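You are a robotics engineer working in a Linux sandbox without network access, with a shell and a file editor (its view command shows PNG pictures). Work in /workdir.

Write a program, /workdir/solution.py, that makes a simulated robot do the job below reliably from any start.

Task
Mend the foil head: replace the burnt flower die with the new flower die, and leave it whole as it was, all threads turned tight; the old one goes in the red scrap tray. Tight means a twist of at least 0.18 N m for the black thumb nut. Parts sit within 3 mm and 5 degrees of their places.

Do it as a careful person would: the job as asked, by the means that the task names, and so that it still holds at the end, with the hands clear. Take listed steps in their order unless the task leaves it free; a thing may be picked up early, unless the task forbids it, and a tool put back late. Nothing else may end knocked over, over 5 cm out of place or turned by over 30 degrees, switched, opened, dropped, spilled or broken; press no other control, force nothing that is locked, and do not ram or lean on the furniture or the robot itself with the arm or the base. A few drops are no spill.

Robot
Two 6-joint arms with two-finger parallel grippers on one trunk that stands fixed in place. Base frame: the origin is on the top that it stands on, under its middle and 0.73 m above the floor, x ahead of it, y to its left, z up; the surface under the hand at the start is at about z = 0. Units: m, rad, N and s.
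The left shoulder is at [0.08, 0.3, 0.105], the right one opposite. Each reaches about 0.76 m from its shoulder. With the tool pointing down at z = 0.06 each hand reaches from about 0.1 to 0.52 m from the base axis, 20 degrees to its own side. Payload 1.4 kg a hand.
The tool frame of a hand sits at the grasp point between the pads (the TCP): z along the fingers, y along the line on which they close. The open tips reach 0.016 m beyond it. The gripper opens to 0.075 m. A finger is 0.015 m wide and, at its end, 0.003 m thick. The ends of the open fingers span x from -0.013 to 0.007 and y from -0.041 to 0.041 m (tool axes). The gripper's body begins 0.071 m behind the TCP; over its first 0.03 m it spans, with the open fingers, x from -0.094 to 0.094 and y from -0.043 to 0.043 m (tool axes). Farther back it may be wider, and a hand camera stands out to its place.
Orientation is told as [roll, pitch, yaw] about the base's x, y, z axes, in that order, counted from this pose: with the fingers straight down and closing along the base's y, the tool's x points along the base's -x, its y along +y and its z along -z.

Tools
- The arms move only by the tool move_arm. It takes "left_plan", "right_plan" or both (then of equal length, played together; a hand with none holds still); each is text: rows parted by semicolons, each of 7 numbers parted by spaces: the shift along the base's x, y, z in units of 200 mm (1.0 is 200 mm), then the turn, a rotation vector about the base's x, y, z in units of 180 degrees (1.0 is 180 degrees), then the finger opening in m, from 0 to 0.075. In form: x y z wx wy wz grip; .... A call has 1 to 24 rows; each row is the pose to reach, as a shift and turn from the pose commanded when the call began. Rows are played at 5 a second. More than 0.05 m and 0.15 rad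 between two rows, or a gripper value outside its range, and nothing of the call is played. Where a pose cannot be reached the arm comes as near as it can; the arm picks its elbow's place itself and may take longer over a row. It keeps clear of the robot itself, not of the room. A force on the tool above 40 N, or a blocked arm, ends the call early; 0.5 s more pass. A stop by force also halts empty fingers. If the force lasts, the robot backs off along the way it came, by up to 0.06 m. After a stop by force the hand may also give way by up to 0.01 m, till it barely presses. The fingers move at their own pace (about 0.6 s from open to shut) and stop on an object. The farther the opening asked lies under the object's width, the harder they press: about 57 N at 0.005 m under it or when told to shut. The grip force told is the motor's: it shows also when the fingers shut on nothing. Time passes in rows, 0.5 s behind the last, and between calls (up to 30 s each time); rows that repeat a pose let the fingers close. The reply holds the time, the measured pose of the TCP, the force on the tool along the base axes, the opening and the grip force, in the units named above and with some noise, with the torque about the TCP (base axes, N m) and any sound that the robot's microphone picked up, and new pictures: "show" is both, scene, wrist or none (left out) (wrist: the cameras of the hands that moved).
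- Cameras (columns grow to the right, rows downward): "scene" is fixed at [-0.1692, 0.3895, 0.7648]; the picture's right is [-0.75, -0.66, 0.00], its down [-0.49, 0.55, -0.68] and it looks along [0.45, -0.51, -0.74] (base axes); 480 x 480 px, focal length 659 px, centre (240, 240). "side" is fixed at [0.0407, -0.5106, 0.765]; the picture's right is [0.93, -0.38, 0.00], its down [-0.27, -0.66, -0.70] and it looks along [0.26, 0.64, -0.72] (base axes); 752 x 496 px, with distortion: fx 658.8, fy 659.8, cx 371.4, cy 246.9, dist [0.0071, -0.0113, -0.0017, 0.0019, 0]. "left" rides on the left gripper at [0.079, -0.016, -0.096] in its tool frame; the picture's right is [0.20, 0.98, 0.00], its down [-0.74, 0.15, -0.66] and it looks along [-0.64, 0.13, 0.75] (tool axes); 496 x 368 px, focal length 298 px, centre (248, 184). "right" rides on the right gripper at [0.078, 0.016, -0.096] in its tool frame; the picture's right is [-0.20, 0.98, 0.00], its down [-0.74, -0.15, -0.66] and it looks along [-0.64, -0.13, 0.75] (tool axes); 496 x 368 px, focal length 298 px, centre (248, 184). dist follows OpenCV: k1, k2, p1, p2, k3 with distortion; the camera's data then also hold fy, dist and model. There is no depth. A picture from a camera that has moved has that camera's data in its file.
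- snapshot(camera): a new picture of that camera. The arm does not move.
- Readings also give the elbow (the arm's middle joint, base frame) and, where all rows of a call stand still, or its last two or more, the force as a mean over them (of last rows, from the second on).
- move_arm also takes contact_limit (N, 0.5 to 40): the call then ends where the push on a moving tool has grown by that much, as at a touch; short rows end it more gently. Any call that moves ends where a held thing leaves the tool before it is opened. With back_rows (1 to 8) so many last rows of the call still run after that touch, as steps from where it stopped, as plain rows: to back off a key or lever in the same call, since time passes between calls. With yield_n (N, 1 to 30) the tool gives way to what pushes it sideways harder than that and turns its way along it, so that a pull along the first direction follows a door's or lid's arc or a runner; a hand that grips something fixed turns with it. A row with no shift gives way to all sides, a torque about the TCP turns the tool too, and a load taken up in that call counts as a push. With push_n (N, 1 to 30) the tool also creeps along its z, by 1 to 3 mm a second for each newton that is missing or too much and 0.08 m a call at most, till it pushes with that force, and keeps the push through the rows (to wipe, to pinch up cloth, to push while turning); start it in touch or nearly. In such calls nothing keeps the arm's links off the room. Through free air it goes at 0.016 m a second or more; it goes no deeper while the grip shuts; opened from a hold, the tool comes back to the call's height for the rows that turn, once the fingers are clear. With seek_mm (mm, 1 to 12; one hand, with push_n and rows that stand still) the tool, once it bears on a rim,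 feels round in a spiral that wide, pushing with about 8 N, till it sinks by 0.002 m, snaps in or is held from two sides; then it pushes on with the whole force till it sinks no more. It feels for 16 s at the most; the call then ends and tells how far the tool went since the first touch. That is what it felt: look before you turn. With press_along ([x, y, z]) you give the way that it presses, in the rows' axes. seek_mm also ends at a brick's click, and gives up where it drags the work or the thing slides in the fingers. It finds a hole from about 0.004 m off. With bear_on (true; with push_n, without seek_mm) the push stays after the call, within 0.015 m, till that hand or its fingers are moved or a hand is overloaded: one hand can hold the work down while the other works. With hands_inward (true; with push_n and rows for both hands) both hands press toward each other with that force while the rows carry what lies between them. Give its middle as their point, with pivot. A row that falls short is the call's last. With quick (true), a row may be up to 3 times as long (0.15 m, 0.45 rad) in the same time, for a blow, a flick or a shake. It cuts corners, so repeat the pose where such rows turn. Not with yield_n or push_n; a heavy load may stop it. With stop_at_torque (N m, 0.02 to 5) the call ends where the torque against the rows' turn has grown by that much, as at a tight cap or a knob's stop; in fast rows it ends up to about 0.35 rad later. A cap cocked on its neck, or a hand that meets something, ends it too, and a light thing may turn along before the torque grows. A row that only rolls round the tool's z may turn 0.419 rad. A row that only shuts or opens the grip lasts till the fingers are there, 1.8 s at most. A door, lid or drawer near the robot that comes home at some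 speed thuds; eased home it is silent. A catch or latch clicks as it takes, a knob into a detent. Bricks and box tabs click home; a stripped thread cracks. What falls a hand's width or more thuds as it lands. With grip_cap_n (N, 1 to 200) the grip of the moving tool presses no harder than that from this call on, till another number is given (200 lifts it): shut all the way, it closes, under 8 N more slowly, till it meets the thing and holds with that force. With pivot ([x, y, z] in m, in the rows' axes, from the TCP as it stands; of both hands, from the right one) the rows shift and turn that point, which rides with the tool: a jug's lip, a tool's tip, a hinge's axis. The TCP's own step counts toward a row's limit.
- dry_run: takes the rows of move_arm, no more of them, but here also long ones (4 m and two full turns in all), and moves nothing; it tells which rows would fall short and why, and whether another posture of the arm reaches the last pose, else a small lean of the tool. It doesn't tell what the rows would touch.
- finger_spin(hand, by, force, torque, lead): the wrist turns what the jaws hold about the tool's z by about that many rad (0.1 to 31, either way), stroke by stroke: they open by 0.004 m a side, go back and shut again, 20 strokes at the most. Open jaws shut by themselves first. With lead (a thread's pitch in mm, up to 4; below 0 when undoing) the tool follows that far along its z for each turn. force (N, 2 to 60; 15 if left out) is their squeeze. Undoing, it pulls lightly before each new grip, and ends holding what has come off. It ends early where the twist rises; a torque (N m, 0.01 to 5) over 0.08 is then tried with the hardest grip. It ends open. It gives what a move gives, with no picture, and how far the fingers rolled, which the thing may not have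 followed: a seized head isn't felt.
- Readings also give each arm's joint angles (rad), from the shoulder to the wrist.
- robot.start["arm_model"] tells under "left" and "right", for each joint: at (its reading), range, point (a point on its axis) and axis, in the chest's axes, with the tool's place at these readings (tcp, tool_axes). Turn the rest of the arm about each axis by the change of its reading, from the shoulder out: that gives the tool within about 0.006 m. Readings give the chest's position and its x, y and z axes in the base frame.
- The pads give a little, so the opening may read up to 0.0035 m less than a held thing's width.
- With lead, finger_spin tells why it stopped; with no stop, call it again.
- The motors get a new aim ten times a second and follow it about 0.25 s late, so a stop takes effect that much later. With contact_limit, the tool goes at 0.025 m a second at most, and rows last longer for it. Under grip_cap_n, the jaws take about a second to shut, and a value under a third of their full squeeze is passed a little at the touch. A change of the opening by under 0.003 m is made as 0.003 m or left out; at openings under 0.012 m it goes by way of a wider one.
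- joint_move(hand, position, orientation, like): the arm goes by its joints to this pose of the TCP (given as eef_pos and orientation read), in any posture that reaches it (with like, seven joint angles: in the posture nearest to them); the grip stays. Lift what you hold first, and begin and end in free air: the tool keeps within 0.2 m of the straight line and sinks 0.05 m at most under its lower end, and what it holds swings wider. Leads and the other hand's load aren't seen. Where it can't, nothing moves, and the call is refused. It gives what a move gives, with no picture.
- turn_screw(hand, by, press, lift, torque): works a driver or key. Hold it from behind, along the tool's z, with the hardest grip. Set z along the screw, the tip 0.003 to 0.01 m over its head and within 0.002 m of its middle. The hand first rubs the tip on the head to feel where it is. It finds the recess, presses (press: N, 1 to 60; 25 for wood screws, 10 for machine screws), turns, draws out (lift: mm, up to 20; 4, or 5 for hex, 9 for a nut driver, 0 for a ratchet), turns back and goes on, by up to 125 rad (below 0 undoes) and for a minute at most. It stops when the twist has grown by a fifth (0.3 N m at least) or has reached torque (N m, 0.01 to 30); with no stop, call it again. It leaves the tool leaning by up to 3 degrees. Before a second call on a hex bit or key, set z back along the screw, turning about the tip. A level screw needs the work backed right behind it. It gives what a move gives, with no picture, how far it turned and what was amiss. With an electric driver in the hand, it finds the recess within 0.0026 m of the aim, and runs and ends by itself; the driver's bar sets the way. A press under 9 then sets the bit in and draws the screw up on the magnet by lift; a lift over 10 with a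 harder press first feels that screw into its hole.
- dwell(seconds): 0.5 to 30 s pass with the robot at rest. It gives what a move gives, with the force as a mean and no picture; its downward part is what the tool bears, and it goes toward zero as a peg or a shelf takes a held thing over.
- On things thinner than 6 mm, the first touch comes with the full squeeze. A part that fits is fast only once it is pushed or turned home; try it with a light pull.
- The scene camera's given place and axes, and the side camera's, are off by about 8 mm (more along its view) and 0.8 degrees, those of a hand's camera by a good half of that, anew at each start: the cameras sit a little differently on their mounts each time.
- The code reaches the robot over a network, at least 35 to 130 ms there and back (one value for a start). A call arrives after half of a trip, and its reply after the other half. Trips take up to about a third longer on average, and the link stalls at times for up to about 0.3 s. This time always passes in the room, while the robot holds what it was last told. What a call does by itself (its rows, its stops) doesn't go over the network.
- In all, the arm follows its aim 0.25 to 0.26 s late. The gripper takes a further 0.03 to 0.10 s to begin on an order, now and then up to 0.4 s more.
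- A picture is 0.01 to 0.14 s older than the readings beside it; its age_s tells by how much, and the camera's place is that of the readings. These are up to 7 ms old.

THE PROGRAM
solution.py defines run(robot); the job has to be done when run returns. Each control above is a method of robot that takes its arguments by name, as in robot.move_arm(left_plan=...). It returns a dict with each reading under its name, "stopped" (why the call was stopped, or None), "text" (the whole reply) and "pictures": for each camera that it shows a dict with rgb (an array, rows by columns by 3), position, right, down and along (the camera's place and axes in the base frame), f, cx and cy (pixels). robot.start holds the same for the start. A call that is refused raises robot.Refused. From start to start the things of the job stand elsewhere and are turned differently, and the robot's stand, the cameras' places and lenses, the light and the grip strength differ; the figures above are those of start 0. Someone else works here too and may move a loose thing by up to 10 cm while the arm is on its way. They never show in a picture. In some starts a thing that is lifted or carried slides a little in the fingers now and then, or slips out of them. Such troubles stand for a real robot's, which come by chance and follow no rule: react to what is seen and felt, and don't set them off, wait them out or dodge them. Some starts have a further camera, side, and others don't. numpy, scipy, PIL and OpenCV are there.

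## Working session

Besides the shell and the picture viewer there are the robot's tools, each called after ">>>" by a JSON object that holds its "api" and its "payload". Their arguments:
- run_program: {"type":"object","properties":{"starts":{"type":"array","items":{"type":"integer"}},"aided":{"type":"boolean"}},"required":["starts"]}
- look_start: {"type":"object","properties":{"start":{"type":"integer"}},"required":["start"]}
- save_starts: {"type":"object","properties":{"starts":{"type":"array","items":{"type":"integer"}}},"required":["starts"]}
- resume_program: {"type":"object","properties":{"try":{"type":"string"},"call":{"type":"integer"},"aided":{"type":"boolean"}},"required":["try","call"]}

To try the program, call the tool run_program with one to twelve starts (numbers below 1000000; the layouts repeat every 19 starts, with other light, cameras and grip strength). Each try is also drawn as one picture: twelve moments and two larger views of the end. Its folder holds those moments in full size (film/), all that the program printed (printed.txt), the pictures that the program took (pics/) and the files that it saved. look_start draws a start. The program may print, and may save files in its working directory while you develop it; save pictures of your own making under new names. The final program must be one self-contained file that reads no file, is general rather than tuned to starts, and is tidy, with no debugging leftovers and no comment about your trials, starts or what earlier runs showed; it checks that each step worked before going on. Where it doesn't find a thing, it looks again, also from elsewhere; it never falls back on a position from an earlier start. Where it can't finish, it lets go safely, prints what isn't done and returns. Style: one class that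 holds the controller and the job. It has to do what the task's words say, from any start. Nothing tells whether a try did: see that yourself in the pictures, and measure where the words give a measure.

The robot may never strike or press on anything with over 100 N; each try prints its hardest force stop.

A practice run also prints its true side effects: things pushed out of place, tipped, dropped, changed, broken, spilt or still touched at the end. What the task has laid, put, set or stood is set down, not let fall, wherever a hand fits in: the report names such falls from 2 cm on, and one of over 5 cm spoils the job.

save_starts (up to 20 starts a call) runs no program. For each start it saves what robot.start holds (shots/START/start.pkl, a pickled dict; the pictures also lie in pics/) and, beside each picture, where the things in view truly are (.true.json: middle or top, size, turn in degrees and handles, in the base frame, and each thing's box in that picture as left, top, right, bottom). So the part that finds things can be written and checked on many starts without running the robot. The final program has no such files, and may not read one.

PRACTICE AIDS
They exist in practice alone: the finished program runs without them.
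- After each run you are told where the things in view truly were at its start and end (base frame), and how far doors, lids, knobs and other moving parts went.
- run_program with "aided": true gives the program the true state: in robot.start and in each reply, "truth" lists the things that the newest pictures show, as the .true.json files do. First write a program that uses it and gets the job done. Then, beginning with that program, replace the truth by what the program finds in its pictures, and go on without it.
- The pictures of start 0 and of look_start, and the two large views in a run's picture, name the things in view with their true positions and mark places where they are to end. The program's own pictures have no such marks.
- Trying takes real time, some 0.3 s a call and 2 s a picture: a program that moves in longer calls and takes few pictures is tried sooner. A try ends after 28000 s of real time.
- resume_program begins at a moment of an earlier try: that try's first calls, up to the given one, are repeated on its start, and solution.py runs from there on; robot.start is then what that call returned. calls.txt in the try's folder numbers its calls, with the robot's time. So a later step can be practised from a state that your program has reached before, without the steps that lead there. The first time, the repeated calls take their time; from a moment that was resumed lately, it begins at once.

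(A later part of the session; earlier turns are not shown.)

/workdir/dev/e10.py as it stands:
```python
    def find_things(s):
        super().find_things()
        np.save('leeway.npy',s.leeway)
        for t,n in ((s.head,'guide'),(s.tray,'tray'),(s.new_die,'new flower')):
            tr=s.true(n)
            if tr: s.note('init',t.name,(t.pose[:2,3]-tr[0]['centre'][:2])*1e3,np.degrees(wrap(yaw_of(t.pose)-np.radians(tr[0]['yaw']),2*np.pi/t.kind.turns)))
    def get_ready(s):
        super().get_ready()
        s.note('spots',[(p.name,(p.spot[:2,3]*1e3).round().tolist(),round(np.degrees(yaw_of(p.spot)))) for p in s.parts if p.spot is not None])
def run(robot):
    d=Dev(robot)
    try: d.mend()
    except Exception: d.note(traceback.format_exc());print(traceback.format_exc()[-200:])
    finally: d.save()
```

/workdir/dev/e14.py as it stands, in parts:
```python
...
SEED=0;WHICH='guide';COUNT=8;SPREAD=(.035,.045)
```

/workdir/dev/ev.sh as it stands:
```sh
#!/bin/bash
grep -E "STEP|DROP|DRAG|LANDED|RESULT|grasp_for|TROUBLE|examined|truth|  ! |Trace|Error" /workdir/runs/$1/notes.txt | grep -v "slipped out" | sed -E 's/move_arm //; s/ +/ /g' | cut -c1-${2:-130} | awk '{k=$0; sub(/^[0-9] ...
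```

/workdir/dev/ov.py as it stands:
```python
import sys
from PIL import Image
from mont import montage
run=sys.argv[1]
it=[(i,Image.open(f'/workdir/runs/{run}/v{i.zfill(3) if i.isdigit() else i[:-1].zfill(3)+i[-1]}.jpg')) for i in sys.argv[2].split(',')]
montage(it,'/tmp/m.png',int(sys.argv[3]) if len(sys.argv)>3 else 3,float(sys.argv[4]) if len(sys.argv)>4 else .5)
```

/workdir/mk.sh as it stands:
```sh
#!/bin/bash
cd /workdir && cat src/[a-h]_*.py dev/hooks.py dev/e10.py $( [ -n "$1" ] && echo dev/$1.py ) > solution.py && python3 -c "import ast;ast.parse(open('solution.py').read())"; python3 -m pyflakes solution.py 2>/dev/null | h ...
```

>>> {"api": "run_program", "payload": {"starts": [71,72,73], "aided": true}}

```text
start 71: the program ran to its end; ended at 1011 s after 481 calls; force stops 0; side effects: none; picture: runs/028_start71/film.png
truly, at the start (base frame, m): new flower die middle [0.25, -0.29, 0.016], turned -31.0 degrees; black die frame middle [0.26, -0.13, 0.029], turned -90.0 degrees; silver foil guide middle [0.26, -0.13, 0.04], turned -90.0 degrees; black thumb nut middle [0.26, -0.066, 0.055], turned -90.0 degrees; black thumb nut middle [0.26, -0.194, 0.055], turned -90.0 degrees; burnt flower die middle [0.26, -0.13, 0.032], turned -90.0 degrees; scrap top [0.315, 0.071, 0.004], turned -56.0 degrees; red scrap tray middle [0.315, 0.071, 0.015], turned -56.0 degrees; foil head leaflet middle [0.564, -0.03, 0.133], turned -91.0 degrees; white mouth seal middle [0.3, -0.695, 0.006], turned 90.0 degrees
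truly, at the end (base frame, m): new flower die middle [0.25, -0.29, 0.016], turned -31.0 degrees; black die frame middle [0.26, -0.13, 0.029], turned -90.0 degrees; silver foil guide middle [0.26, -0.131, 0.04], turned 90.0 degrees; black thumb nut middle [0.395, -0.324, 0.011], turned -113.0 degrees; black thumb nut middle [0.35, -0.262, 0.011], turned -94.0 degrees; burnt flower die middle [0.26, -0.13, 0.032], turned -90.0 degrees; scrap top [0.315, 0.071, 0.004], turned -56.0 degrees; red scrap tray middle [0.315, 0.071, 0.015], turned -56.0 degrees; white mouth seal middle [0.3, -0.695, 0.006], turned 90.0 degrees; orange shoulder ring middle [0.205, -0.715, 0.007], turned 90.0 degrees; foil head leaflet middle [0.564, -0.03, 0.133], turned -91.0 degrees
[True, False, True, False]

start 72: the program ran to its end; ended at 979 s after 434 calls; force stops 0; side effects: none; picture: runs/028_start72/film.png
truly, at the start (base frame, m): new flower die middle [0.136, -0.128, 0.016], turned 165.0 degrees; black die frame middle [0.31, 0.02, 0.029], turned -90.0 degrees; silver foil guide middle [0.31, 0.02, 0.04], turned -90.0 degrees; black thumb nut middle [0.31, 0.084, 0.055], turned -90.0 degrees; black thumb nut middle [0.31, -0.044, 0.055], turned -90.0 degrees; burnt flower die middle [0.31, 0.02, 0.032], turned -90.0 degrees; scrap top [0.176, 0.199, 0.004], turned -99.0 degrees; red scrap tray middle [0.176, 0.199, 0.015], turned -99.0 degrees; white mouth seal middle [0.35, -0.545, 0.006], turned 90.0 degrees; foil head leaflet middle [0.5, -0.001, 0.133], turned -90.0 degrees; orange shoulder ring middle [0.255, -0.565, 0.007], turned 90.0 degrees; silvered glass liner middle [0.365, -0.64, 0.078], turned 90.0 degrees; black liner cushion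 middle [0.255, -0.655, 0.01], turned 90.0 degrees
truly, at the end (base frame, m): new flower die middle [0.136, -0.128, 0.016], turned 165.0 degrees; black die frame middle [0.31, 0.02, 0.029], turned -90.0 degrees; silver foil guide middle [0.31, 0.02, 0.04], turned -90.0 degrees; black thumb nut middle [0.124, 0.102, 0.011], turned -84.0 degrees; black thumb nut middle [0.312, -0.147, 0.011], turned -78.0 degrees; burnt flower die middle [0.31, 0.02, 0.032], turned -90.0 degrees; scrap top [0.176, 0.199, 0.004], turned -99.0 degrees; red scrap tray middle [0.176, 0.199, 0.015], turned -99.0 degrees; white mouth seal middle [0.35, -0.545, 0.006], turned 90.0 degrees; orange shoulder ring middle [0.255, -0.565, 0.007], turned 90.0 degrees; silvered glass liner middle [0.365, -0.64, 0.078], turned 90.0 degrees; black liner cushion middle [0.255, -0.655, 0.01], turned 90.0 degrees; foil head leaflet middle [0.5, -0.001, 0.133], turned -90.0 degrees
[True, False, True, False]

start 73: the program ran to its end; ended at 1027 s after 488 calls; force stops 0; side effects: none; picture: runs/028_start73/film.png
truly, at the start (base frame, m): new flower die middle [0.216, -0.17, 0.016], turned -11.0 degrees; black die frame middle [0.26, 0.02, 0.029], turned -90.0 degrees; silver foil guide middle [0.26, 0.02, 0.04], turned -90.0 degrees; black thumb nut middle [0.26, 0.084, 0.055], turned -90.0 degrees; black thumb nut middle [0.26, -0.044, 0.055], turned -90.0 degrees; burnt flower die middle [0.26, 0.02, 0.032], turned -90.0 degrees; scrap top [0.162, -0.027, 0.004], turned 91.0 degrees; foil head leaflet middle [0.51, 0.099, 0.133], turned -101.0 degrees; orange shoulder ring middle [0.205, -0.565, 0.007], turned 90.0 degrees; silvered glass liner middle [0.315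, -0.64, 0.078], turned 90.0 degrees; red scrap tray middle [0.162, -0.027, 0.015], turned 91.0 degrees; black liner cushion middle [0.205, -0.655, 0.01], turned 90.0 degrees
truly, at the end (base frame, m): new flower die middle [0.216, -0.17, 0.016], turned -11.0 degrees; black die frame middle [0.26, 0.02, 0.029], turned -90.0 degrees; silver foil guide middle [0.26, 0.02, 0.04], turned -90.0 degrees; black thumb nut middle [0.172, 0.091, 0.011], turned -82.0 degrees; black thumb nut middle [0.296, -0.15, 0.011], turned -111.0 degrees; burnt flower die middle [0.26, 0.02, 0.032], turned -90.0 degrees; scrap top [0.162, -0.027, 0.004], turned 91.0 degrees; white mouth seal middle [0.3, -0.545, 0.006], turned 90.0 degrees; orange shoulder ring middle [0.205, -0.565, 0.007], turned 90.0 degrees; silvered glass liner middle [0.315, -0.64, 0.078], turned 90.0 degrees; red scrap tray middle [0.162, -0.027, 0.015], turned 91.0 degrees; foil head leaflet middle [0.51, 0.099, 0.133], turned -101.0 degrees
[True, False, True, False]
```

```bash
cd /workdir && cat > loop.sh <<'E'
#!/bin/bash
# usage: loop.sh WHICH COUNT SEED
cd /workdir && sed -i -E "s/^SEED=.*/SEED=$3;WHICH='$1';COUNT=$2;SPREAD=(.035,.045)/" dev/e14.py && ./mk.sh e14 && tail -1 solution.py
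E
chmod +x loop.sh; mv loop.sh dev/; dev/loop.sh nut 8 1
```

```text
SEED=1;WHICH='nut';COUNT=8;SPREAD=(.035,.045)
```

>>> {"api": "run_program", "payload": {"starts": [57,58,59,60,61,62], "aided": true}}

```text
start 57: the program ran to its end; ended at 1384 s after 607 calls; force stops 0; side effects: none; picture: runs/029_start57/film.png
truly, at the start (base frame, m): new flower die middle [0.29, -0.158, 0.016], turned -148.0 degrees; black die frame middle [0.31, 0.02, 0.029], turned -90.0 degrees; silver foil guide middle [0.31, 0.02, 0.04], turned -90.0 degrees; black thumb nut middle [0.31, 0.084, 0.055], turned -90.0 degrees; black thumb nut middle [0.31, -0.044, 0.055], turned -90.0 degrees; burnt flower die middle [0.31, 0.02, 0.032], turned -90.0 degrees; scrap top [0.27, 0.242, 0.004], turned -113.0 degrees; red scrap tray middle [0.27, 0.242, 0.015], turned -113.0 degrees; foil head leaflet middle [0.531, 0.109, 0.133], turned -82.0 degrees; white mouth seal middle [0.35, -0.545, 0.006], turned 90.0 degrees; orange shoulder ring middle [0.255, -0.565, 0.007], turned 90.0 degrees; silvered glass liner middle [0.365, -0.64, 0.078], turned 90.0 degrees; black liner cushion middle [0.255, -0.655, 0.01], turned 90.0 degrees
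truly, at the end (base frame, m): new flower die middle [0.282, -0.161, 0.016], turned -136.0 degrees; black die frame middle [0.31, 0.02, 0.029], turned -90.0 degrees; silver foil guide middle [0.31, 0.02, 0.04], turned -90.0 degrees; black thumb nut middle [0.31, 0.084, 0.055], turned -87.0 degrees; black thumb nut middle [0.209, -0.116, 0.011], turned -37.0 degrees; burnt flower die middle [0.31, 0.02, 0.032], turned -90.0 degrees; scrap top [0.27, 0.242, 0.004], turned -113.0 degrees; red scrap tray middle [0.27, 0.242, 0.015], turned -113.0 degrees; white mouth seal middle [0.35, -0.545, 0.006], turned 90.0 degrees; orange shoulder ring middle [0.255, -0.565, 0.007], turned 90.0 degrees; silvered glass liner middle [0.365, -0.64, 0.078], turned 90.0 degrees; foil head leaflet middle [0.531, 0.109, 0.133], turned -82.0 degrees; black liner cushion middle [0.255, -0.655, 0.01], turned 90.0 degrees
0:9 0:33 0:9 90:40 180:82 0:32 180:71 36:44

start 58: the program ran to its end; ended at 2488 s after 1082 calls; force stops 0; side effects: none; picture: runs/029_start58/film.png
truly, at the start (base frame, m): new flower die middle [0.217, -0.127, 0.016], turned 119.0 degrees; black die frame middle [0.31, -0.03, 0.029], turned -90.0 degrees; silver foil guide middle [0.31, -0.03, 0.04], turned -90.0 degrees; black thumb nut middle [0.31, 0.034, 0.055], turned -90.0 degrees; black thumb nut middle [0.31, -0.094, 0.055], turned -90.0 degrees; burnt flower die middle [0.31, -0.03, 0.032], turned -90.0 degrees; scrap top [0.202, 0.156, 0.004], turned -54.0 degrees; red scrap tray middle [0.202, 0.156, 0.015], turned -54.0 degrees; foil head leaflet middle [0.559, -0.083, 0.133], turned -91.0 degrees; orange shoulder ring middle [0.255, -0.615, 0.007], turned 90.0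 degrees; silvered glass liner middle [0.365, -0.69, 0.078], turned 90.0 degrees; black liner cushion middle [0.255, -0.705, 0.01], turned 90.0 degrees
truly, at the end (base frame, m): new flower die middle [0.216, -0.141, 0.016], turned 86.0 degrees; black die frame middle [0.31, -0.03, 0.029], turned -90.0 degrees; silver foil guide middle [0.31, -0.03, 0.04], turned -90.0 degrees; black thumb nut middle [0.31, 0.034, 0.055], turned -90.0 degrees; black thumb nut middle [0.254, -0.077, 0.011], turned 72.0 degrees; burnt flower die middle [0.31, -0.03, 0.032], turned -90.0 degrees; scrap top [0.192, 0.16, 0.004], turned -54.0 degrees; red scrap tray middle [0.192, 0.16, 0.015], turned -54.0 degrees; white mouth seal middle [0.35, -0.595, 0.006], turned 90.0 degrees; silvered glass liner middle [0.365, -0.69, 0.078], turned 90.0 degrees; foil head leaflet middle [0.559, -0.083, 0.133], turned -91.0 degrees; black liner cushion middle [0.255, -0.705, 0.01], turned 90.0 degrees
58:FAIL76 90:71 27:37 55:125 90:FAIL164 x 90:61 0:11

start 59: the program ran to its end; ended at 2798 s after 1107 calls; force stops 0; side effects: none; picture: runs/029_start59/film.png
truly, at the start (base frame, m): new flower die middle [0.174, -0.173, 0.016], turned -73.0 degrees; black die frame middle [0.31, -0.08, 0.029], turned -90.0 degrees; silver foil guide middle [0.31, -0.08, 0.04], turned -90.0 degrees; black thumb nut middle [0.31, -0.016, 0.055], turned -90.0 degrees; black thumb nut middle [0.31, -0.144, 0.055], turned -90.0 degrees; burnt flower die middle [0.31, -0.08, 0.032], turned -90.0 degrees; scrap top [0.167, 0.102, 0.004], turned -86.0 degrees; foil head leaflet middle [0.545, -0.065, 0.133], turned -91.0 degrees; red scrap tray middle [0.167, 0.102, 0.015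], turned -86.0 degrees; white mouth seal middle [0.35, -0.645, 0.006], turned 90.0 degrees; orange shoulder ring middle [0.255, -0.665, 0.007], turned 90.0 degrees
truly, at the end (base frame, m): new flower die middle [0.174, -0.173, 0.016], turned -73.0 degrees; black die frame middle [0.31, -0.08, 0.029], turned -90.0 degrees; silver foil guide middle [0.31, -0.08, 0.04], turned -90.0 degrees; black thumb nut middle [0.31, -0.016, 0.055], turned -90.0 degrees; black thumb nut middle [0.498, -0.648, 0.013], turned -59.0 degrees; burnt flower die middle [0.31, -0.08, 0.032], turned -90.0 degrees; scrap top [0.167, 0.102, 0.004], turned -86.0 degrees; white mouth seal middle [0.35, -0.645, 0.006], turned 90.0 degrees; orange shoulder ring middle [0.255, -0.665, 0.007], turned 90.0 degrees; silvered glass liner middle [0.365, -0.741, 0.078], turned 89.0 degrees; black liner cushion middle [0.255, -0.755, 0.01], turned 90.0 degrees; flask foot middle [0.3, -0.87, 0.016], turned -90.0 degrees; red scrap tray middle [0.167, 0.102, 0.015], turned -86.0 degrees
_on(hand, part)
    ~~~~~~~~~~~~~^^^^^^^^^^^^
  File "solution.py", line 1261, in close_on
    raise RuntimeError(f"the fingers missed the {part.name}")
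RuntimeError: the fingers missed the thumb nut

0:104 x 0:33 0:33 0:33 90:FAIL356 x

start 60: the program ran to its end; ended at 1821 s after 801 calls; force stops 0; side effects: none; picture: runs/029_start60/film.png
truly, at the start (base frame, m): new flower die middle [0.363, -0.234, 0.016], turned 172.0 degrees; black die frame middle [0.31, -0.08, 0.029], turned -90.0 degrees; silver foil guide middle [0.31, -0.08, 0.04], turned -90.0 degrees; black thumb nut middle [0.31, -0.016, 0.055], turned -90.0 degrees; black thumb nut middle [0.31, -0.144, 0.055], turned -90.0 degrees; burnt flower die middle [0.31, -0.08, 0.032], turned -90.0 degrees; scrap top [0.235, 0.153, 0.004], turned -89.0 degrees; foil head leaflet middle [0.554, -0.135, 0.133], turned -95.0 degrees; red scrap tray middle [0.235, 0.153, 0.015], turned -89.0 degrees; white mouth seal middle [0.35, -0.645, 0.006], turned 90.0 degrees
truly, at the end (base frame, m): new flower die middle [0.363, -0.234, 0.016], turned 172.0 degrees; black die frame middle [0.31, -0.08, 0.029], turned -90.0 degrees; silver foil guide middle [0.31, -0.08, 0.04], turned -90.0 degrees; black thumb nut middle [0.31, -0.016, 0.055], turned -90.0 degrees; black thumb nut middle [0.229, -0.17, 0.011], turned -61.0 degrees; burnt flower die middle [0.31, -0.08, 0.032], turned -90.0 degrees; scrap top [0.235, 0.153, 0.004], turned -89.0 degrees; red scrap tray middle [0.235, 0.153, 0.015], turned -89.0 degrees; white mouth seal middle [0.35, -0.645, 0.006], turned 90.0 degrees; orange shoulder ring middle [0.255, -0.665, 0.007], turned 90.0 degrees; foil head leaflet middle [0.563, -0.134, 0.133], turned -96.0 degrees; silvered glass liner middle [0.365, -0.74, 0.078], turned 90.0 degrees; black liner cushion middle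 [0.255, -0.755, 0.01], turned 90.0 degrees
0:100 180:74 58:38 180:116 x 180:110 0:9 180:68

start 61: the program ran to its end; ended at 1100 s after 372 calls; force stops 0; side effects: none; picture: runs/029_start61/film.png
truly, at the start (base frame, m): new flower die middle [0.121, -0.015, 0.016], turned -20.0 degrees; black die frame middle [0.31, 0.22, 0.029], turned -90.0 degrees; silver foil guide middle [0.31, 0.22, 0.04], turned -90.0 degrees; black thumb nut middle [0.31, 0.284, 0.055], turned -90.0 degrees; black thumb nut middle [0.31, 0.156, 0.055], turned -90.0 degrees; burnt flower die middle [0.31, 0.22, 0.032], turned -90.0 degrees; scrap top [0.222, 0.396, 0.004], turned -114.0 degrees; white mouth seal middle [0.35, -0.345, 0.006], turned 90.0 degrees; silvered glass liner middle [0.365, -0.44, 0.078], turned 90.0 degrees; foil head leaflet middle [0.534, 0.117, 0.133], turned -95.0 degrees; red scrap tray middle [0.222, 0.396, 0.015], turned -114.0 degrees; black liner cushion middle [0.255, -0.455, 0.01], turned 90.0 degrees; flask foot middle [0.3, -0.57, 0.016], turned -90.0 degrees
truly, at the end (base frame, m): new flower die middle [0.121, -0.015, 0.016], turned -20.0 degrees; black die frame middle [0.31, 0.22, 0.029], turned -90.0 degrees; silver foil guide middle [0.31, 0.22, 0.04], turned -90.0 degrees; black thumb nut middle [0.31, 0.284, 0.055], turned -90.0 degrees; black thumb nut middle [0.059, 0.154, 0.013], turned -104.0 degrees; burnt flower die middle [0.31, 0.22, 0.032], turned -90.0 degrees; scrap top [0.222, 0.396, 0.004], turned -114.0 degrees; orange shoulder ring middle [0.255, -0.365, 0.007], turned 90.0 degrees; red scrap tray middle [0.222, 0.396, 0.015], turned -114.0 degrees; white mouth seal middle [0.35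, -0.345, 0.006], turned 90.0 degrees; silvered glass liner middle [0.365, -0.44, 0.078], turned 90.0 degrees; black liner cushion middle [0.255, -0.455, 0.01], turned 90.0 degrees; flask foot middle [0.3, -0.57, 0.016], turned -90.0 degrees; foil head leaflet middle [0.534, 0.117, 0.133], turned -95.0 degrees
le "solution.py", line 1215, in grasp_for
    raise RuntimeError(f"the {part.name} lay where the {hand} hand could not grip it")
RuntimeError: the thumb nut lay where the right hand could not grip it

90:FAIL156 x

start 62: the program ran to its end; ended at 894 s after 402 calls; force stops 0; side effects: dh nut1 is still touched; picture: runs/029_start62/film.png
truly, at the start (base frame, m): new flower die middle [0.144, -0.145, 0.016], turned -90.0 degrees; black die frame middle [0.31, 0.02, 0.029], turned -90.0 degrees; silver foil guide middle [0.31, 0.02, 0.04], turned -90.0 degrees; black thumb nut middle [0.31, 0.084, 0.055], turned -90.0 degrees; black thumb nut middle [0.31, -0.044, 0.055], turned -90.0 degrees; burnt flower die middle [0.31, 0.02, 0.032], turned -90.0 degrees; scrap top [0.181, 0.167, 0.004], turned -59.0 degrees; red scrap tray middle [0.181, 0.167, 0.015], turned -59.0 degrees; foil head leaflet middle [0.543, -0.051, 0.133], turned -100.0 degrees; black liner cushion middle [0.255, -0.655, 0.01], turned 90.0 degrees
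truly, at the end (base frame, m): new flower die middle [0.144, -0.145, 0.016], turned -90.0 degrees; black die frame middle [0.31, 0.02, 0.029], turned -90.0 degrees; silver foil guide middle [0.31, 0.02, 0.04], turned -90.0 degrees; black thumb nut middle [0.31, 0.084, 0.055], turned -90.0 degrees; black thumb nut middle [0.218, 0.287, 0.026], turned -22.0 degrees; burnt flower die middle [0.31, 0.02, 0.032], turned -90.0 degrees; scrap top [0.181, 0.167, 0.004], turned -59.0 degrees; red scrap tray middle [0.181, 0.167, 0.015], turned -59.0 degrees; white mouth seal middle [0.35, -0.545, 0.006], turned 90.0 degrees; orange shoulder ring middle [0.255, -0.565, 0.007], turned 90.0 degrees; foil head leaflet middle [0.559, -0.056, 0.133], turned -96.0 degrees
       ~~~~~~~~~^^^^^^^
  File "solution.py", line 1386, in free_spots
    raise RuntimeError(f"there is no room to lay the {part.name} down")
RuntimeError: there is no room to lay the thumb nut down

0:42 0:10 90:40 0:9 180:FAIL72
```

```bash
cd /workdir; bash dev/ev.sh 029_start62 150 | tail -22; echo ======; bash dev/ev.sh 029_start58 150 | head -75
```

```text
302 LANDED ([0.326, -0.11, 0.011], 0)
308 examined thumb nut 2190 24 1 3 [306.0 -116.3 2.7] 0.218
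308 truth [([0.31, 0.084, 0.055], -90.0, 0), ([0.326, -0.11, 0.011], -126.0, 0)]
311 RESULT True 9 ([0.326, -0.11, 0.011], 0)
325 DROP thumb nut [259.8 -6.6 75.1]
330 LANDED ([0.139, 0.032, 0.011], 180)
339 examined thumb nut 2153 10 0.397 1 [127.2 42.3 23.9] 179
345 examined thumb nut 9 25 1.04 3 [130.2 38.3 22.2] 178
345 truth [([0.31, 0.084, 0.055], -90.0, 0), ([0.139, 0.032, 0.011], -153.0, 180)]
350 grasp_for left part tilt 178 lean 37.8 left 141 roll -0.453 r 0.266
354 grasp_for left part tilt 178 lean 37.8 left 144 roll 1.11 r 0.273
359 grasp_for left part tilt 177 lean 37.8 left 145 roll 1.11 r 0.269
383 examined thumb nut 106 23 1.08 3 [220.6 281.1 14.1] 88.7
383 truth [([0.31, 0.084, 0.055], -90.0, 0), ([0.216, 0.285, 0.013], -22.0, 90)]
385 grasp_for left part tilt 88.7 lean 37.8 left 50.9 roll 1.11 r 0.17
389 grasp_for left part tilt 91.9 lean 37.8 left 54.1 roll 1.12 r 0.169
392 grasp_for left part tilt 92.6 lean 38.1 left 54.8 roll 1.11 r 0.17
400 TROUBLE there is no room to lay the thumb nut down
402 RESULT False 72 ([0.218, 0.287, 0.026], 89)
402 Traceback (most recent call last):
 raise RuntimeError(f"there is no room to lay the {part.name} down")
RuntimeError: there is no room to lay the thumb nut down
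======
148 DROP thumb nut [307.3 -59.4 75.3]
154 LANDED ([0.296, -0.071, 0.056], 58)
160 examined thumb nut 2130 10 0.364 3 [298.2 -64.5 48.7] 32
190 examined thumb nut 2126 16 0.233 3 [301.1 -68.9 44.7] 23.9
196 examined thumb nut 2381 15 0.284 2 [296.6 -56.3 58.8] 92.5
203 examined thumb nut 786 3 0.0153 0 [184.7 90.3 21.1] 176
210 examined thumb nut 0 11 0.351 1 [525.6 -257.1 8.2] 89.4
216 examined thumb nut 0 18 0.458 2 [525.4 -254.9 13.0] 94.6
222 examined thumb nut 152 6 0.22 2 [292.2 -60.4 55.1] 53
228 examined thumb nut 0 5 0.143 2 [520.5 -268.2 24.5] 175
228 truth [([0.31, 0.034, 0.055], -90.0, 0), ([0.296, -0.071, 0.056], -21.0, 58)]
228 TROUBLE the thumb nut lay where the right hand could not grip it
230 RESULT False 76 ([0.296, -0.071, 0.056], 58)
236 examined thumb nut 0 18 0.372 1 [523.1 -259.5 9.5] 87.9
266 examined thumb nut 2338 10 0.79 3 [301.3 -59.5 50.6] 55.6
266 truth [([0.31, 0.034, 0.055], -90.0, 0), ([0.296, -0.071, 0.056], -21.0, 58)]
267 grasp_for right part tilt 55.6 lean 38.3 left 17.5 roll 0.36 r 0.323
269 grasp_for right part tilt 53.8 lean 39 left 15.3 roll 0.389 r 0.322
271 grasp_for right part tilt 61.4 lean 40.7 left 22.3 roll 0.327 r 0.323
280 DROP thumb nut [241.2 -11.0 73.1]
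286 LANDED ([0.254, 0.001, 0.013], 90)
292 examined thumb nut 96 26 0.931 3 [247.9 -2.6 13.1] 88.8
292 truth [([0.31, 0.034, 0.055], -90.0, 0), ([0.254, 0.001, 0.013], -40.0, 90)]
293 grasp_for right part tilt 88.8 lean 46.8 left 126 roll -0.157 r 0.363
295 grasp_for right part tilt 90 lean 35 left 109 roll -0.14 r 0.365
297 grasp_for right part tilt 89.8 lean 48.4 left 128 roll -0.145 r 0.363
323 examined thumb nut 127 18 0.967 3 [216.2 -191.0 15.3] 89.7
323 truth [([0.31, 0.034, 0.055], -90.0, 0), ([0.226, -0.201, 0.013], -130.0, 90)]
325 grasp_for right part tilt 89.7 lean 37.8 left 51.9 roll -1.21 r 0.197
328 grasp_for right part tilt 87.5 lean 37.9 left 49.7 roll -1.2 r 0.198
331 grasp_for right part tilt 86.9 lean 39 left 49 roll -1.21 r 0.199
354 examined thumb nut 47 21 1.12 3 [232.4 -208.8 4.5] 1.14
354 truth [([0.31, 0.034, 0.055], -90.0, 0), ([0.234, -0.21, 0.011], -98.0, 0)]
357 RESULT True 71 ([0.234, -0.21, 0.011], 0)
374 DROP thumb nut [328.8 -48.9 71.8]
380 LANDED ([0.325, -0.05, 0.055], 27)
386 examined thumb nut 2384 18 0.555 3 [326.9 -50.0 45.1] 25.1
386 truth [([0.31, 0.034, 0.055], -90.0, 0), ([0.325, -0.05, 0.055], -76.0, 27)]
387 grasp_for right part tilt 25.1 lean 6.55 left 24.2 roll 0.54 r 0.37
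389 grasp_for right part tilt 26.5 lean 3.65 left 26.2 roll 0.932 r 0.371
391 grasp_for right part tilt 26.3 lean 4.93 left 25.9 roll 0.953 r 0.37
414 examined thumb nut 78 18 1.14 3 [226.1 -197.4 4.4] 1.15
414 truth [([0.31, 0.034, 0.055], -90.0, 0), ([0.228, -0.199, 0.011], -79.0, 0)]
417 RESULT True 37 ([0.228, -0.199, 0.011], 0)
434 DROP thumb nut [236.4 -102.4 46.2]
440 LANDED ([0.24, -0.047, 0.012], 55)
446 examined thumb nut 1627 15 0.271 2 [252.4 -38.1 11.8] 86.5
452 examined thumb nut 714 19 0.778 3 [237.8 -53.3 11.0] 68.2
452 truth [([0.31, 0.034, 0.055], -90.0, 0), ([0.24, -0.047, 0.012], 111.0, 55)]
453 grasp_for right part tilt 68.2 lean 19 left 49.3 roll 0.346 r 0.32
455 grasp_for right part tilt 54.8 lean 19.8 left 35.7 roll 0.254 r 0.321
457 grasp_for right part tilt 54.5 lean 23.2 left 34.4 roll 0.151 r 0.321
461 TROUBLE something is in the way of the right hand
464 grasp_for right part tilt 54.5 lean 23.2 left 34.4 roll 0.151 r 0.321
466 grasp_for right part tilt 58.2 lean 21.1 left 38.8 roll 0.318 r 0.321
468 grasp_for right part tilt 58 lean 20.5 left 38.7 roll 0.334 r 0.321
472 TROUBLE something is in the way of the right hand
475 grasp_for right part tilt 58 lean 20.5 left 38.7 roll 0.334 r 0.321
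478 grasp_for right part tilt 58.3 lean 8.06 left 58 roll 0.337 r 0.319
481 grasp_for right part tilt 55.7 lean 23.4 left 35.5 roll 0.264 r 0.322
485 TROUBLE something is in the way of the right hand
488 grasp_for right part tilt 55.7 lean 23.4 left 35.5 roll 0.264 r 0.322
490 grasp_for right part tilt 58.3 lean 23.4 left 38.3 roll 0.26 r 0.321
492 grasp_for right part tilt 58.1 lean 22.5 left 38.3 roll 0.273 r 0.322
496 TROUBLE something is in the way of the right hand
499 grasp_for right part tilt 58.1 lean 22.5 left 38.3 roll 0.273 r 0.322
501 grasp_for right part tilt 58.1 lean 21.5 left 38.6 roll 0.293 r 0.321
503 grasp_for right part tilt 58.1 lean 26.1 left 37.2 roll 0.194 r 0.321
513 TROUBLE the fingers missed the thumb nut
521 examined thumb nut 398 23 0.85 3 [248.9 -87.6 12.8] 88.8
521 truth [([0.31, 0.034, 0.055], -90.0, 0), ([0.238, -0.094, 0.013], -75.0, 90)]
522 grasp_for right part tilt 88.8 lean 34.3 left 69.7 roll -0.64 r 0.271
524 grasp_for right part tilt 89 lean 39.1 left 69.9 roll -0.651 r 0.271
526 grasp_for right part tilt 89.1 lean 34.3 left 70.1 roll -0.621 r 0.27
528 TROUBLE something is in the way of the right hand
```

```bash
cd /workdir && bash dev/ev.sh 029_start58 150 | sed -n '76,135p' | grep -v "grasp_for" ; echo ======; bash dev/ev.sh 029_start61 150 | head -40;  echo ======; bash dev/ev.sh 029_start59 130 | head -50
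```

```text
562 examined thumb nut 117 25 1.15 3 [218.4 -194.6 4.3] 1.13
562 truth [([0.31, 0.034, 0.055], -90.0, 0), ([0.22, -0.197, 0.011], -179.0, 0)]
565 RESULT True 125 ([0.22, -0.197, 0.011], 0)
584 DROP thumb nut [201.6 -67.7 70.8]
590 LANDED ([0.219, -0.066, 0.013], 90)
596 examined thumb nut 360 18 1.15 3 [209.4 -65.6 14.1] 88.8
596 truth [([0.31, 0.034, 0.055], -90.0, 0), ([0.219, -0.066, 0.013], -68.0, 90)]
623 examined thumb nut 1 18 1.1 3 [101.2 -94.6 16.0] 89.5
623 truth [([0.31, 0.034, 0.055], -90.0, 0), ([0.114, -0.1, 0.013], 95.0, 90)]
639 TROUBLE something is in the way of the right hand
656 TROUBLE something is in the way of the right hand
671 TROUBLE something is in the way of the right hand
685 TROUBLE something is in the way of the right hand
705 ! right stopped in row 11 (right hand): the held thing left the tool; the commanded pose is now the measured one []
713 examined thumb nut 172 19 1.02 3 [144.9 -129.8 16.9] 90.4
713 truth [([0.31, 0.034, 0.055], -90.0, 0), ([0.158, -0.136, 0.013], -97.0, 90)]
728 TROUBLE the fingers missed the thumb nut
738 examined thumb nut 115 27 1.15 3 [145.4 -130.1 15.4] 90.1
738 truth [([0.31, 0.034, 0.055], -90.0, 0), ([0.158, -0.136, 0.013], -97.0, 90)]
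752 TROUBLE the fingers missed the thumb nut
754 RESULT False 164 ([0.158, -0.136, 0.013], 90)
764 examined thumb nut 88 25 1.15 3 [145.4 -130.2 15.7] 90
764 truth [([0.31, 0.034, 0.055], -90.0, 0), ([0.158, -0.136, 0.013], -97.0, 90)]
778 TROUBLE in drop the fingers missed the thumb nut
788 examined thumb nut 100 28 1.17 3 [145.2 -130.0 15.2] 89.2
788 truth [([0.31, 0.034, 0.055], -90.0, 0), ([0.158, -0.136, 0.013], -97.0, 90)]
802 TROUBLE the fingers missed the thumb nut
======
133 DROP thumb nut [260.7 157.9 69.7]
138 LANDED ([0.059, 0.154, 0.013], 90)
176 examined thumb nut 0 3 0.161 1 [57.2 152.9 10.4] 90.1
182 examined thumb nut 2197 5 0.178 1 [224.2 343.0 6.1] 83.6
188 examined thumb nut 2269 6 0.0967 1 [222.7 341.3 11.4] 83.3
206 examined thumb nut 5 1 0.0789 1 [261.8 421.6 45.6] 99.7
213 examined thumb nut 0 9 0.26 2 [455.3 -58.7 10.3] 116
213 TROUBLE the thumb nut is nowhere to be seen
220 examined thumb nut 2246 3 0.184 1 [227.1 334.9 15.2] 105
252 examined thumb nut 0 7 0.108 1 [58.7 152.6 12.3] 89.7
260 examined thumb nut 0 6 0.423 2 [456.3 -63.9 10.0] 115
279 examined thumb nut 2142 2 0.0567 1 [246.5 392.7 10.1] 84.6
291 truth [([0.31, 0.284, 0.055], -90.0, 0), ([0.059, 0.154, 0.013], -104.0, 90)]
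292 TROUBLE the thumb nut lay where the right hand could not grip it
294 RESULT False 156 ([0.059, 0.154, 0.013], 90)
300 examined thumb nut 0 7 0.272 2 [478.0 -62.1 5.9] 95.9
332 examined thumb nut 0 6 0.114 1 [58.6 152.3 12.7] 89.3
340 examined thumb nut 0 9 0.339 2 [474.3 -52.0 8.6] 94
346 examined thumb nut 0 8 0.31 2 [427.5 -64.4 11.7] 104
365 examined thumb nut 0 6 0.138 1 [312.5 268.6 12.2] 95.6
371 examined thumb nut 2271 3 0.196 1 [228.7 343.6 12.4] 110
371 truth [([0.31, 0.284, 0.055], -90.0, 0), ([0.059, 0.154, 0.013], -104.0, 90)]
372 TROUBLE in drop the thumb nut lay where the right hand could not grip it
372 TROUBLE the thumb nut lay where the right hand could not grip it
372 Traceback (most recent call last):
 self.travel(hand, raised(self.grasp_for(hand, part), lift))
 File "solution.py", line 1823, in grasp_for
 g=super().grasp_for(hand,part)
 File "solution.py", line 1215, in grasp_for
 raise RuntimeError(f"the {part.name} lay where the {hand} hand could not grip it")
RuntimeError: the thumb nut lay where the right hand could not grip it
Traceback (most recent call last):
 File "solution.py", line 1823, in grasp_for
 g=super().grasp_for(hand,part)
 File "solution.py", line 1215, in grasp_for
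 raise RuntimeError(f"the {part.name} lay where the {hand} hand could not grip it")
RuntimeError: the thumb nut lay where the right hand could not grip it
======
141 DROP thumb nut [309.5 -93.5 73.7]
146 LANDED ([0.308, -0.092, 0.059], 0)
152 examined thumb nut 2319 10 0.345 3 [309.1 -96.8 47.6] 3.3
182 examined thumb nut 2307 6 0.178 2 [308.6 -95.6 47.9] 1.83
197 examined thumb nut 2098 9 0.0807 1 [172.8 167.8 33.3] 98.9
203 examined thumb nut 0 5 0.203 1 [472.5 54.9 8.2] 111
209 examined thumb nut 0 1 0.0742 1 [522.5 145.9 4.2] 77.7
215 examined thumb nut 2006 4 0.0551 1 [195.0 160.7 13.9] 93.3
222 examined thumb nut 0 3 0.212 1 [342.5 528.3 13.4] 89.8
222 truth [([0.31, -0.016, 0.055], -90.0, 0), ([0.308, -0.092, 0.059], -36.0, 0)]
250 RESULT True 104 ([0.265, -0.353, 0.011], 0)
268 ! right stopped in row 7 (right hand): the held thing left the tool; the commanded pose is now the measured one []
276 examined thumb nut 6 15 0.946 3 [278.9 -306.3 12.5] 89.5
276 truth [([0.31, -0.016, 0.055], -90.0, 0), ([0.286, -0.289, 0.013], -6.0, 90)]
277 grasp_for right part tilt 89.5 lean 18.9 left 70.6 roll 1.38 r 0.222
280 grasp_for right part tilt 91.4 lean 18.9 left 72.5 roll 1.38 r 0.221
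282 grasp_for right part tilt 91.2 lean 19.7 left 72.3 roll 1.38 r 0.221
304 examined thumb nut 0 18 0.808 3 [241.4 -373.6 12.1] 90.9
304 truth [([0.31, -0.016, 0.055], -90.0, 0), ([0.256, -0.358, 0.013], -36.0, 90)]
306 grasp_for right part tilt 90.9 lean 37.8 left 53.1 roll 1.17 r 0.203
310 grasp_for right part tilt 91.2 lean 37.9 left 53.4 roll 1.21 r 0.202
313 grasp_for right part tilt 87.7 lean 38 left 49.8 roll 1.22 r 0.202
338 examined thumb nut 0 17 1.04 3 [256.2 -361.8 0.4] 1.39
338 truth [([0.31, -0.016, 0.055], -90.0, 0), ([0.264, -0.354, 0.011], 138.0, 0)]
356 DROP thumb nut [304.8 -125.7 75.1]
362 LANDED ([0.304, -0.124, 0.055], 0)
368 examined thumb nut 2234 9 0.621 3 [304.4 -127.0 42.4] 1.45
368 truth [([0.31, -0.016, 0.055], -90.0, 0), ([0.304, -0.124, 0.055], 176.0, 0)]
395 RESULT True 33 ([0.263, -0.353, 0.011], 0)
413 DROP thumb nut [327.3 -126.3 76.0]
418 LANDED ([0.325, -0.124, 0.055], 0)
424 examined thumb nut 2368 13 0.618 3 [325.7 -127.8 42.3] 1.27
424 truth [([0.31, -0.016, 0.055], -90.0, 0), ([0.325, -0.124, 0.055], -167.0, 0)]
451 RESULT True 33 ([0.263, -0.353, 0.011], 0)
468 DROP thumb nut [296.7 -127.2 74.9]
473 LANDED ([0.295, -0.125, 0.055], 0)
479 examined thumb nut 2325 15 0.657 3 [296.5 -128.3 41.9] 1.52
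479 truth [([0.31, -0.016, 0.055], -90.0, 0), ([0.295, -0.125, 0.055], -140.0, 0)]
506 RESULT True 33 ([0.265, -0.352, 0.011], 0)
523 DROP thumb nut [305.7 -181.7 72.2]
529 LANDED ([0.498, -0.648, 0.013], 90)
535 examined thumb nut 2129 5 0.263 1 [511.3 -280.5 16.1] 82.5
579 examined thumb nut 2162 8 0.173 1 [139.2 166.8 37.0] 99.9
593 examined thumb nut 2068 7 0.267 2 [288.2 -104.6 55.3] 116
600 examined thumb nut 2093 12 0.186 2 [-39.4 -79.0 8.5] 95.2
608 examined thumb nut 47 9 0.285 1 [105.7 358.9 20.2] 89.4
608 TROUBLE the thumb nut is nowhere to be seen
615 examined thumb nut 2180 6 0.378 2 [490.1 -282.3 5.2] 77.9
651 examined thumb nut 2318 1 0.0655 1 [216.8 43.7 21.3] 169
659 examined thumb nut 2146 14 0.139 1 [145.8 146.2 31.6] 59.6
```

```bash
cd /workdir && awk '$1>=738 && $1<=753' runs/029_start58/notes.txt | cut -c1-190; echo; awk '$1>=623 && $1<=640' runs/029_start58/notes.txt | cut -c1-190; echo;  awk '$1>=596 && $1<=618' runs/029_start58/notes.txt | cut -c1-190; ls runs/029_start58 | grep -E "v(74|75|63)"
```

```text
738 head right 0.795 885 [-0.9 0.5 1.0 -0.4 -0.2 -0.2]
738 head right 0.887 51 [0.0 -0.3 2.2 -0.1 0.2 0.2]
738 head right 0.831 351 [-0.5 -0.6 1.5 0.0 0.3 -0.0]
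738 examined thumb nut 115 27 1.15 3 [145.4 -130.1 15.4] 90.1
738    truth [([0.31, 0.034, 0.055], -90.0, 0), ([0.158, -0.136, 0.013], -97.0, 90)]
739 dry right 2 every row is in reach
740   grasp_for right part tilt 90.1 lean 0.219 left 90.1 roll -1.17 r 0.196
741 travel right [161.2 -132.3 78.9] top 120 miss [0.8 1.0 0.2 0.2 -0.5 0.3]
742 head right 0.726 355 [-0.2 -3.4 -1.4 0.7 -0.4 0.9]
742 part thumb nut 0.772 0.772 137 [0.5 -2.4 -2.0 0.6 1.0 1.3]
743 dry right 2 every row is in reach
743   grasp_for right part tilt 91.5 lean 18.9 left 72.5 roll -1.15 r 0.197
744 travel right [164.1 -132.3 47.4] top 78.7 miss [1.9 2.5 -0.2 0.5 -0.3 0.2]
745 head right 1 27 [1.1 -0.1 -0.4 -0.1 -0.1 0.1]
745 part thumb nut 0.646 0.646 142 [-1.1 -1.1 1.0 -5.1 0.1 0.2]
746 dry right 2 every row is in reach
746   grasp_for right part tilt 90.9 lean 19.5 left 72 roll -1.15 r 0.197
747 travel right [163.1 -132.7 45.5] top 47.6 miss [0.2 -0.5 3.2 -0.1 0.1 0.9]
749 settle right [-0.3 0.1 -0.7 -0.2 0.1 -0.5]
750 head right 0 0 [0.0 0.0 0.0 0.0 0.0 0.0]
750 part thumb nut 0.629 0.629 138 [0.0 0.6 0.2 2.0 -0.1 0.1]
751 grasp [-1.0 -0.8 0.1 -0.3 0.0 -0.4]
752 closed thumb nut 29.5
752 TROUBLE the fingers missed the thumb nut

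623 head right 0.753 460 [-1.2 0.6 0.6 -0.1 0.1 -0.4]
623 head right 0 0 [0.0 0.0 0.0 0.0 0.0 0.0]
623 head right 0.706 613 [-2.2 -0.5 1.1 0.1 -0.0 -0.1]
623 examined thumb nut 1 18 1.1 3 [101.2 -94.6 16.0] 89.5
623    truth [([0.31, 0.034, 0.055], -90.0, 0), ([0.114, -0.1, 0.013], 95.0, 90)]
624 dry right 2 every row is in reach
625   grasp_for right part tilt 89.5 lean 18.9 left 70.6 roll -1.21 r 0.215
626 travel right [119.8 -93.0 79.2] top 121 miss [-1.6 0.4 1.7 0.1 0.7 -0.3]
627 head right 0 0 [0.0 0.0 0.0 0.0 0.0 0.0]
627 part thumb nut 0.695 0.695 149 [-0.2 -1.3 1.3 -2.7 0.5 -0.1]
628 dry right 2 every row is in reach
629   grasp_for right part tilt 90.3 lean 37.9 left 52.4 roll -1.2 r 0.215
630 travel right [122.1 -93.8 48.9] top 77.5 miss [1.1 1.9 -0.1 0.5 0.1 -0.4]
631 head right 0 0 [0.0 0.0 0.0 0.0 0.0 0.0]
631 part thumb nut 0.626 0.626 140 [2.1 0.9 0.1 5.9 -3.5 0.4]
632 dry right 2 every row is in reach
632   grasp_for right part tilt 86.2 lean 37.9 left 48.4 roll -1.18 r 0.216
633 travel right [124.2 -93.5 48.6] top 49.1 miss [1.7 2.4 -3.4 1.3 -0.5 -0.0]
634 settle right [-1.6 -2.2 3.6 -0.8 0.5 -0.2]
635 settle right [-1.2 -1.9 3.4 -0.9 0.4 -0.2]
636 settle right [-1.5 -1.6 2.9 -0.7 0.2 -0.2]
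637 settle right [-1.2 -1.1 2.9 -0.5 0.3 -0.1]
639 TROUBLE something is in the way of the right hand

596 head right 0.765 1067 [0.3 0.8 1.4 -0.2 0.4 -0.3]
596 head right 0.722 956 [0.1 0.3 -0.3 -0.0 -0.0 -0.0]
596 head right 0.805 730 [1.1 -1.3 0.4 0.3 0.4 0.2]
596 examined thumb nut 360 18 1.15 3 [209.4 -65.6 14.1] 88.8
596    truth [([0.31, 0.034, 0.055], -90.0, 0), ([0.219, -0.066, 0.013], -68.0, 90)]
597   grasp_for right part tilt 88.8 lean 0.124 left 88.8 roll -0.604 r 0.291
598 travel right [224.3 -59.8 77.9] top 120 miss [0.0 1.7 -0.6 0.1 -0.0 0.0]
599 head right 0.715 617 [-1.3 -0.1 0.5 -0.2 -0.2 0.2]
599 part thumb nut 0.793 0.793 137 [-0.0 0.0 -1.2 -5.0 1.0 1.0]
599   grasp_for right part tilt 91.6 lean 4.2 left 91.6 roll -0.588 r 0.292
600 travel right [224.7 -58.7 45.6] top 78.6 miss [2.0 1.9 -0.1 0.4 -0.4 0.6]
601 head right 0.731 436 [0.2 -0.1 0.7 -0.2 0.7 -0.1]
601 part thumb nut 0.757 0.757 134 [-1.1 -0.0 1.7 2.0 0.8 -0.5]
601   grasp_for right part tilt 90.9 lean 2.14 left 90.9 roll -0.598 r 0.291
602 travel right [224.0 -59.1 43.5] top 45.7 miss [1.4 1.9 2.7 0.8 -0.5 -0.3]
604 settle right [0.7 -0.3 -0.2 -0.1 -0.1 -0.2]
605 head right 0.843 190 [0.9 0.3 0.8 -0.3 1.2 -0.3]
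605 part thumb nut 0.688 0.688 134 [0.5 0.6 0.5 -4.4 -0.7 -0.9]
606 grasp [-0.1 -0.4 0.0 0.0 -0.1 0.1]
607 closed thumb nut 24.8
609 hold thumb nut 0.703 83 [0.1 -0.4 0.1 -0.0 0.5 -0.1] [15.9 -0.4 9.0]
610 travel right [120.0 -100.0 35.5] top 36.8 miss [0.6 2.3 0.6 0.6 -0.1 0.1]
611 hold thumb nut 0.716 83 [-0.2 -0.1 0.2 -0.0 -0.2 -0.1] [15.7 -0.5 9.2]
612 travel right [120.0 -100.0 35.7] top 35.7 miss [-1.1 1.3 -0.3 0.2 0.2 -0.1]
613 down [0.7 -0.3 1.0 -0.0 -0.3 0.2]
618 travel right [117.5 -108.4 120.0] top 120 miss [-0.6 -0.6 2.5 -0.3 -0.1 0.0]
v631.jpg
v631b.jpg
v742.jpg
v742b.jpg
v745.jpg
v745b.jpg
v750.jpg
v750b.jpg
```

```bash
cd /workdir && awk '$1>=360 && $1<=401' runs/029_start62/notes.txt | cut -c1-150 | grep -v "head left"; awk '$1>=453 && $1<=461' runs/029_start58/notes.txt | cut -c1-150; cd dev; python3 ov.py 029_start58 452,458b 2 0.6 2>&1 | tail -1; ls ../runs/029_start58 | grep v45
```

```text
360 travel left [133.8 41.3 40.3] top 45.2 miss [1.1 -2.7 0.1 -0.7 -0.1 0.1]
362 settle left [0.5 0.0 0.8 -0.3 -0.2 -0.1]
363 part thumb nut 0.751 0.751 92 [-0.9 -0.7 0.7 -0.3 -0.7 0.0]
364 grasp [0.4 0.4 4.1 -0.1 -0.1 -0.1]
365 closed thumb nut 24.8
367 hold thumb nut 0.784 65 [0.9 0.2 0.6 -0.1 -0.2 -0.0] [6.1 0.2 1.6]
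369 travel left [250.0 280.0 36.3] top 74.5 miss [3.3 1.8 1.4 0.2 -1.2 -0.0]
370 hold thumb nut 0.883 67 [-0.3 -0.0 0.3 -0.1 0.0 -0.1] [5.9 0.2 1.9]
371 travel left [250.0 280.0 36.4] top 36.4 miss [2.3 1.4 -0.2 0.4 -0.8 0.1]
372 down [-2.0 -0.9 1.2 -0.2 0.5 -0.3]
377 travel left [253.0 247.5 120.0] top 120 miss [-1.3 -0.3 1.7 -0.5 0.1 -0.1]
379 travel left [252.1 244.5 120.0] top 120 miss [-1.2 0.2 -1.2 0.0 0.4 0.2]
382 travel left [259.9 306.6 120.0] top 121 miss [0.0 0.5 -2.0 0.2 0.5 -0.6]
383 examined thumb nut 106 23 1.08 3 [220.6 281.1 14.1] 88.7
383    truth [([0.31, 0.084, 0.055], -90.0, 0), ([0.216, 0.285, 0.013], -22.0, 90)]
384 dry left 6 every row is in reach
385   grasp_for left part tilt 88.7 lean 37.8 left 50.9 roll 1.11 r 0.17
387 travel left [230.0 300.1 76.2] top 122 miss [2.5 0.1 -1.2 -0.2 -0.8 0.4]
388 part thumb nut 0.503 0.503 163 [-0.6 -0.4 -0.0 -3.1 0.8 0.2]
389 dry left 2 every row is in reach
389   grasp_for left part tilt 91.9 lean 37.8 left 54.1 roll 1.12 r 0.169
390 travel left [229.2 299.7 45.3] top 77.4 miss [3.1 -0.1 -1.0 0.3 -1.0 0.2]
391 part thumb nut 0.454 0.454 152 [0.6 0.3 0.4 1.8 5.1 -0.4]
392 dry left 2 every row is in reach
392   grasp_for left part tilt 92.6 lean 38.1 left 54.8 roll 1.11 r 0.17
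393 travel left [230.5 299.7 42.5] top 46.2 miss [0.5 0.4 -0.1 -0.1 0.2 -0.5]
395 settle left [-0.2 -0.5 0.2 0.0 0.2 -0.1]
396 part thumb nut 0.626 0.626 162 [0.2 -0.1 0.2 0.2 -6.0 -1.5]
397 grasp [-1.3 -0.4 1.0 0.1 0.3 -0.0]
398 closed thumb nut 24.5
400 hold thumb nut 0.715 107 [-0.9 -0.2 -0.4 -0.1 -2.9 0.1] [11.0 -0.2 17.3]
400 TROUBLE there is no room to lay the thumb nut down
400 TROUBLE there is no room to lay the thumb nut down
400 TROUBLE there is no room to lay the thumb nut down
400 TROUBLE there is no room to lay the thumb nut down
400 TROUBLE there is no room to lay the thumb nut down
400 TROUBLE there is no room to lay the thumb nut down
400 TROUBLE there is no room to lay the thumb nut down
453   grasp_for right part tilt 68.2 lean 19 left 49.3 roll 0.346 r 0.32
454 travel right [241.8 -36.1 82.5] top 119 miss [-0.4 -2.9 -1.2 -1.4 0.4 0.2]
455 head right 0.78 738 [1.3 0.9 -0.9 0.2 0.0 -0.3]
455 part thumb nut 0.774 0.774 153 [0.7 2.9 -5.4 11.8 -7.9 -4.3]
455   grasp_for right part tilt 54.8 lean 19.8 left 35.7 roll 0.254 r 0.321
456 travel right [241.6 -35.4 50.7] top 83.2 miss [0.6 1.0 -3.2 0.2 -0.2 0.3]
457 head right 0.77 581 [0.5 0.3 -0.5 0.0 0.1 -0.2]
457 part thumb nut 0.789 0.789 131 [0.4 0.6 -0.3 -1.8 -7.5 -5.6]
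457   grasp_for right part tilt 54.5 lean 23.2 left 34.4 roll 0.151 r 0.321
458 travel right [241.1 -34.6 45.1] top 67.4 miss [0.5 1.5 -2.3 0.2 0.0 0.3]
459 settle right [0.0 -0.7 -1.2 -0.2 0.2 0.0]
461 TROUBLE something is in the way of the right hand
FileNotFoundError: [Errno 2] No such file or directory: '/workdir/runs/029_start58/v458b.jpg'
v452.jpg
v452b.jpg
v452c.jpg
v452d.jpg
v452e.jpg
v452f.jpg
v455.jpg
v455b.jpg
v457.jpg
v457b.jpg
```

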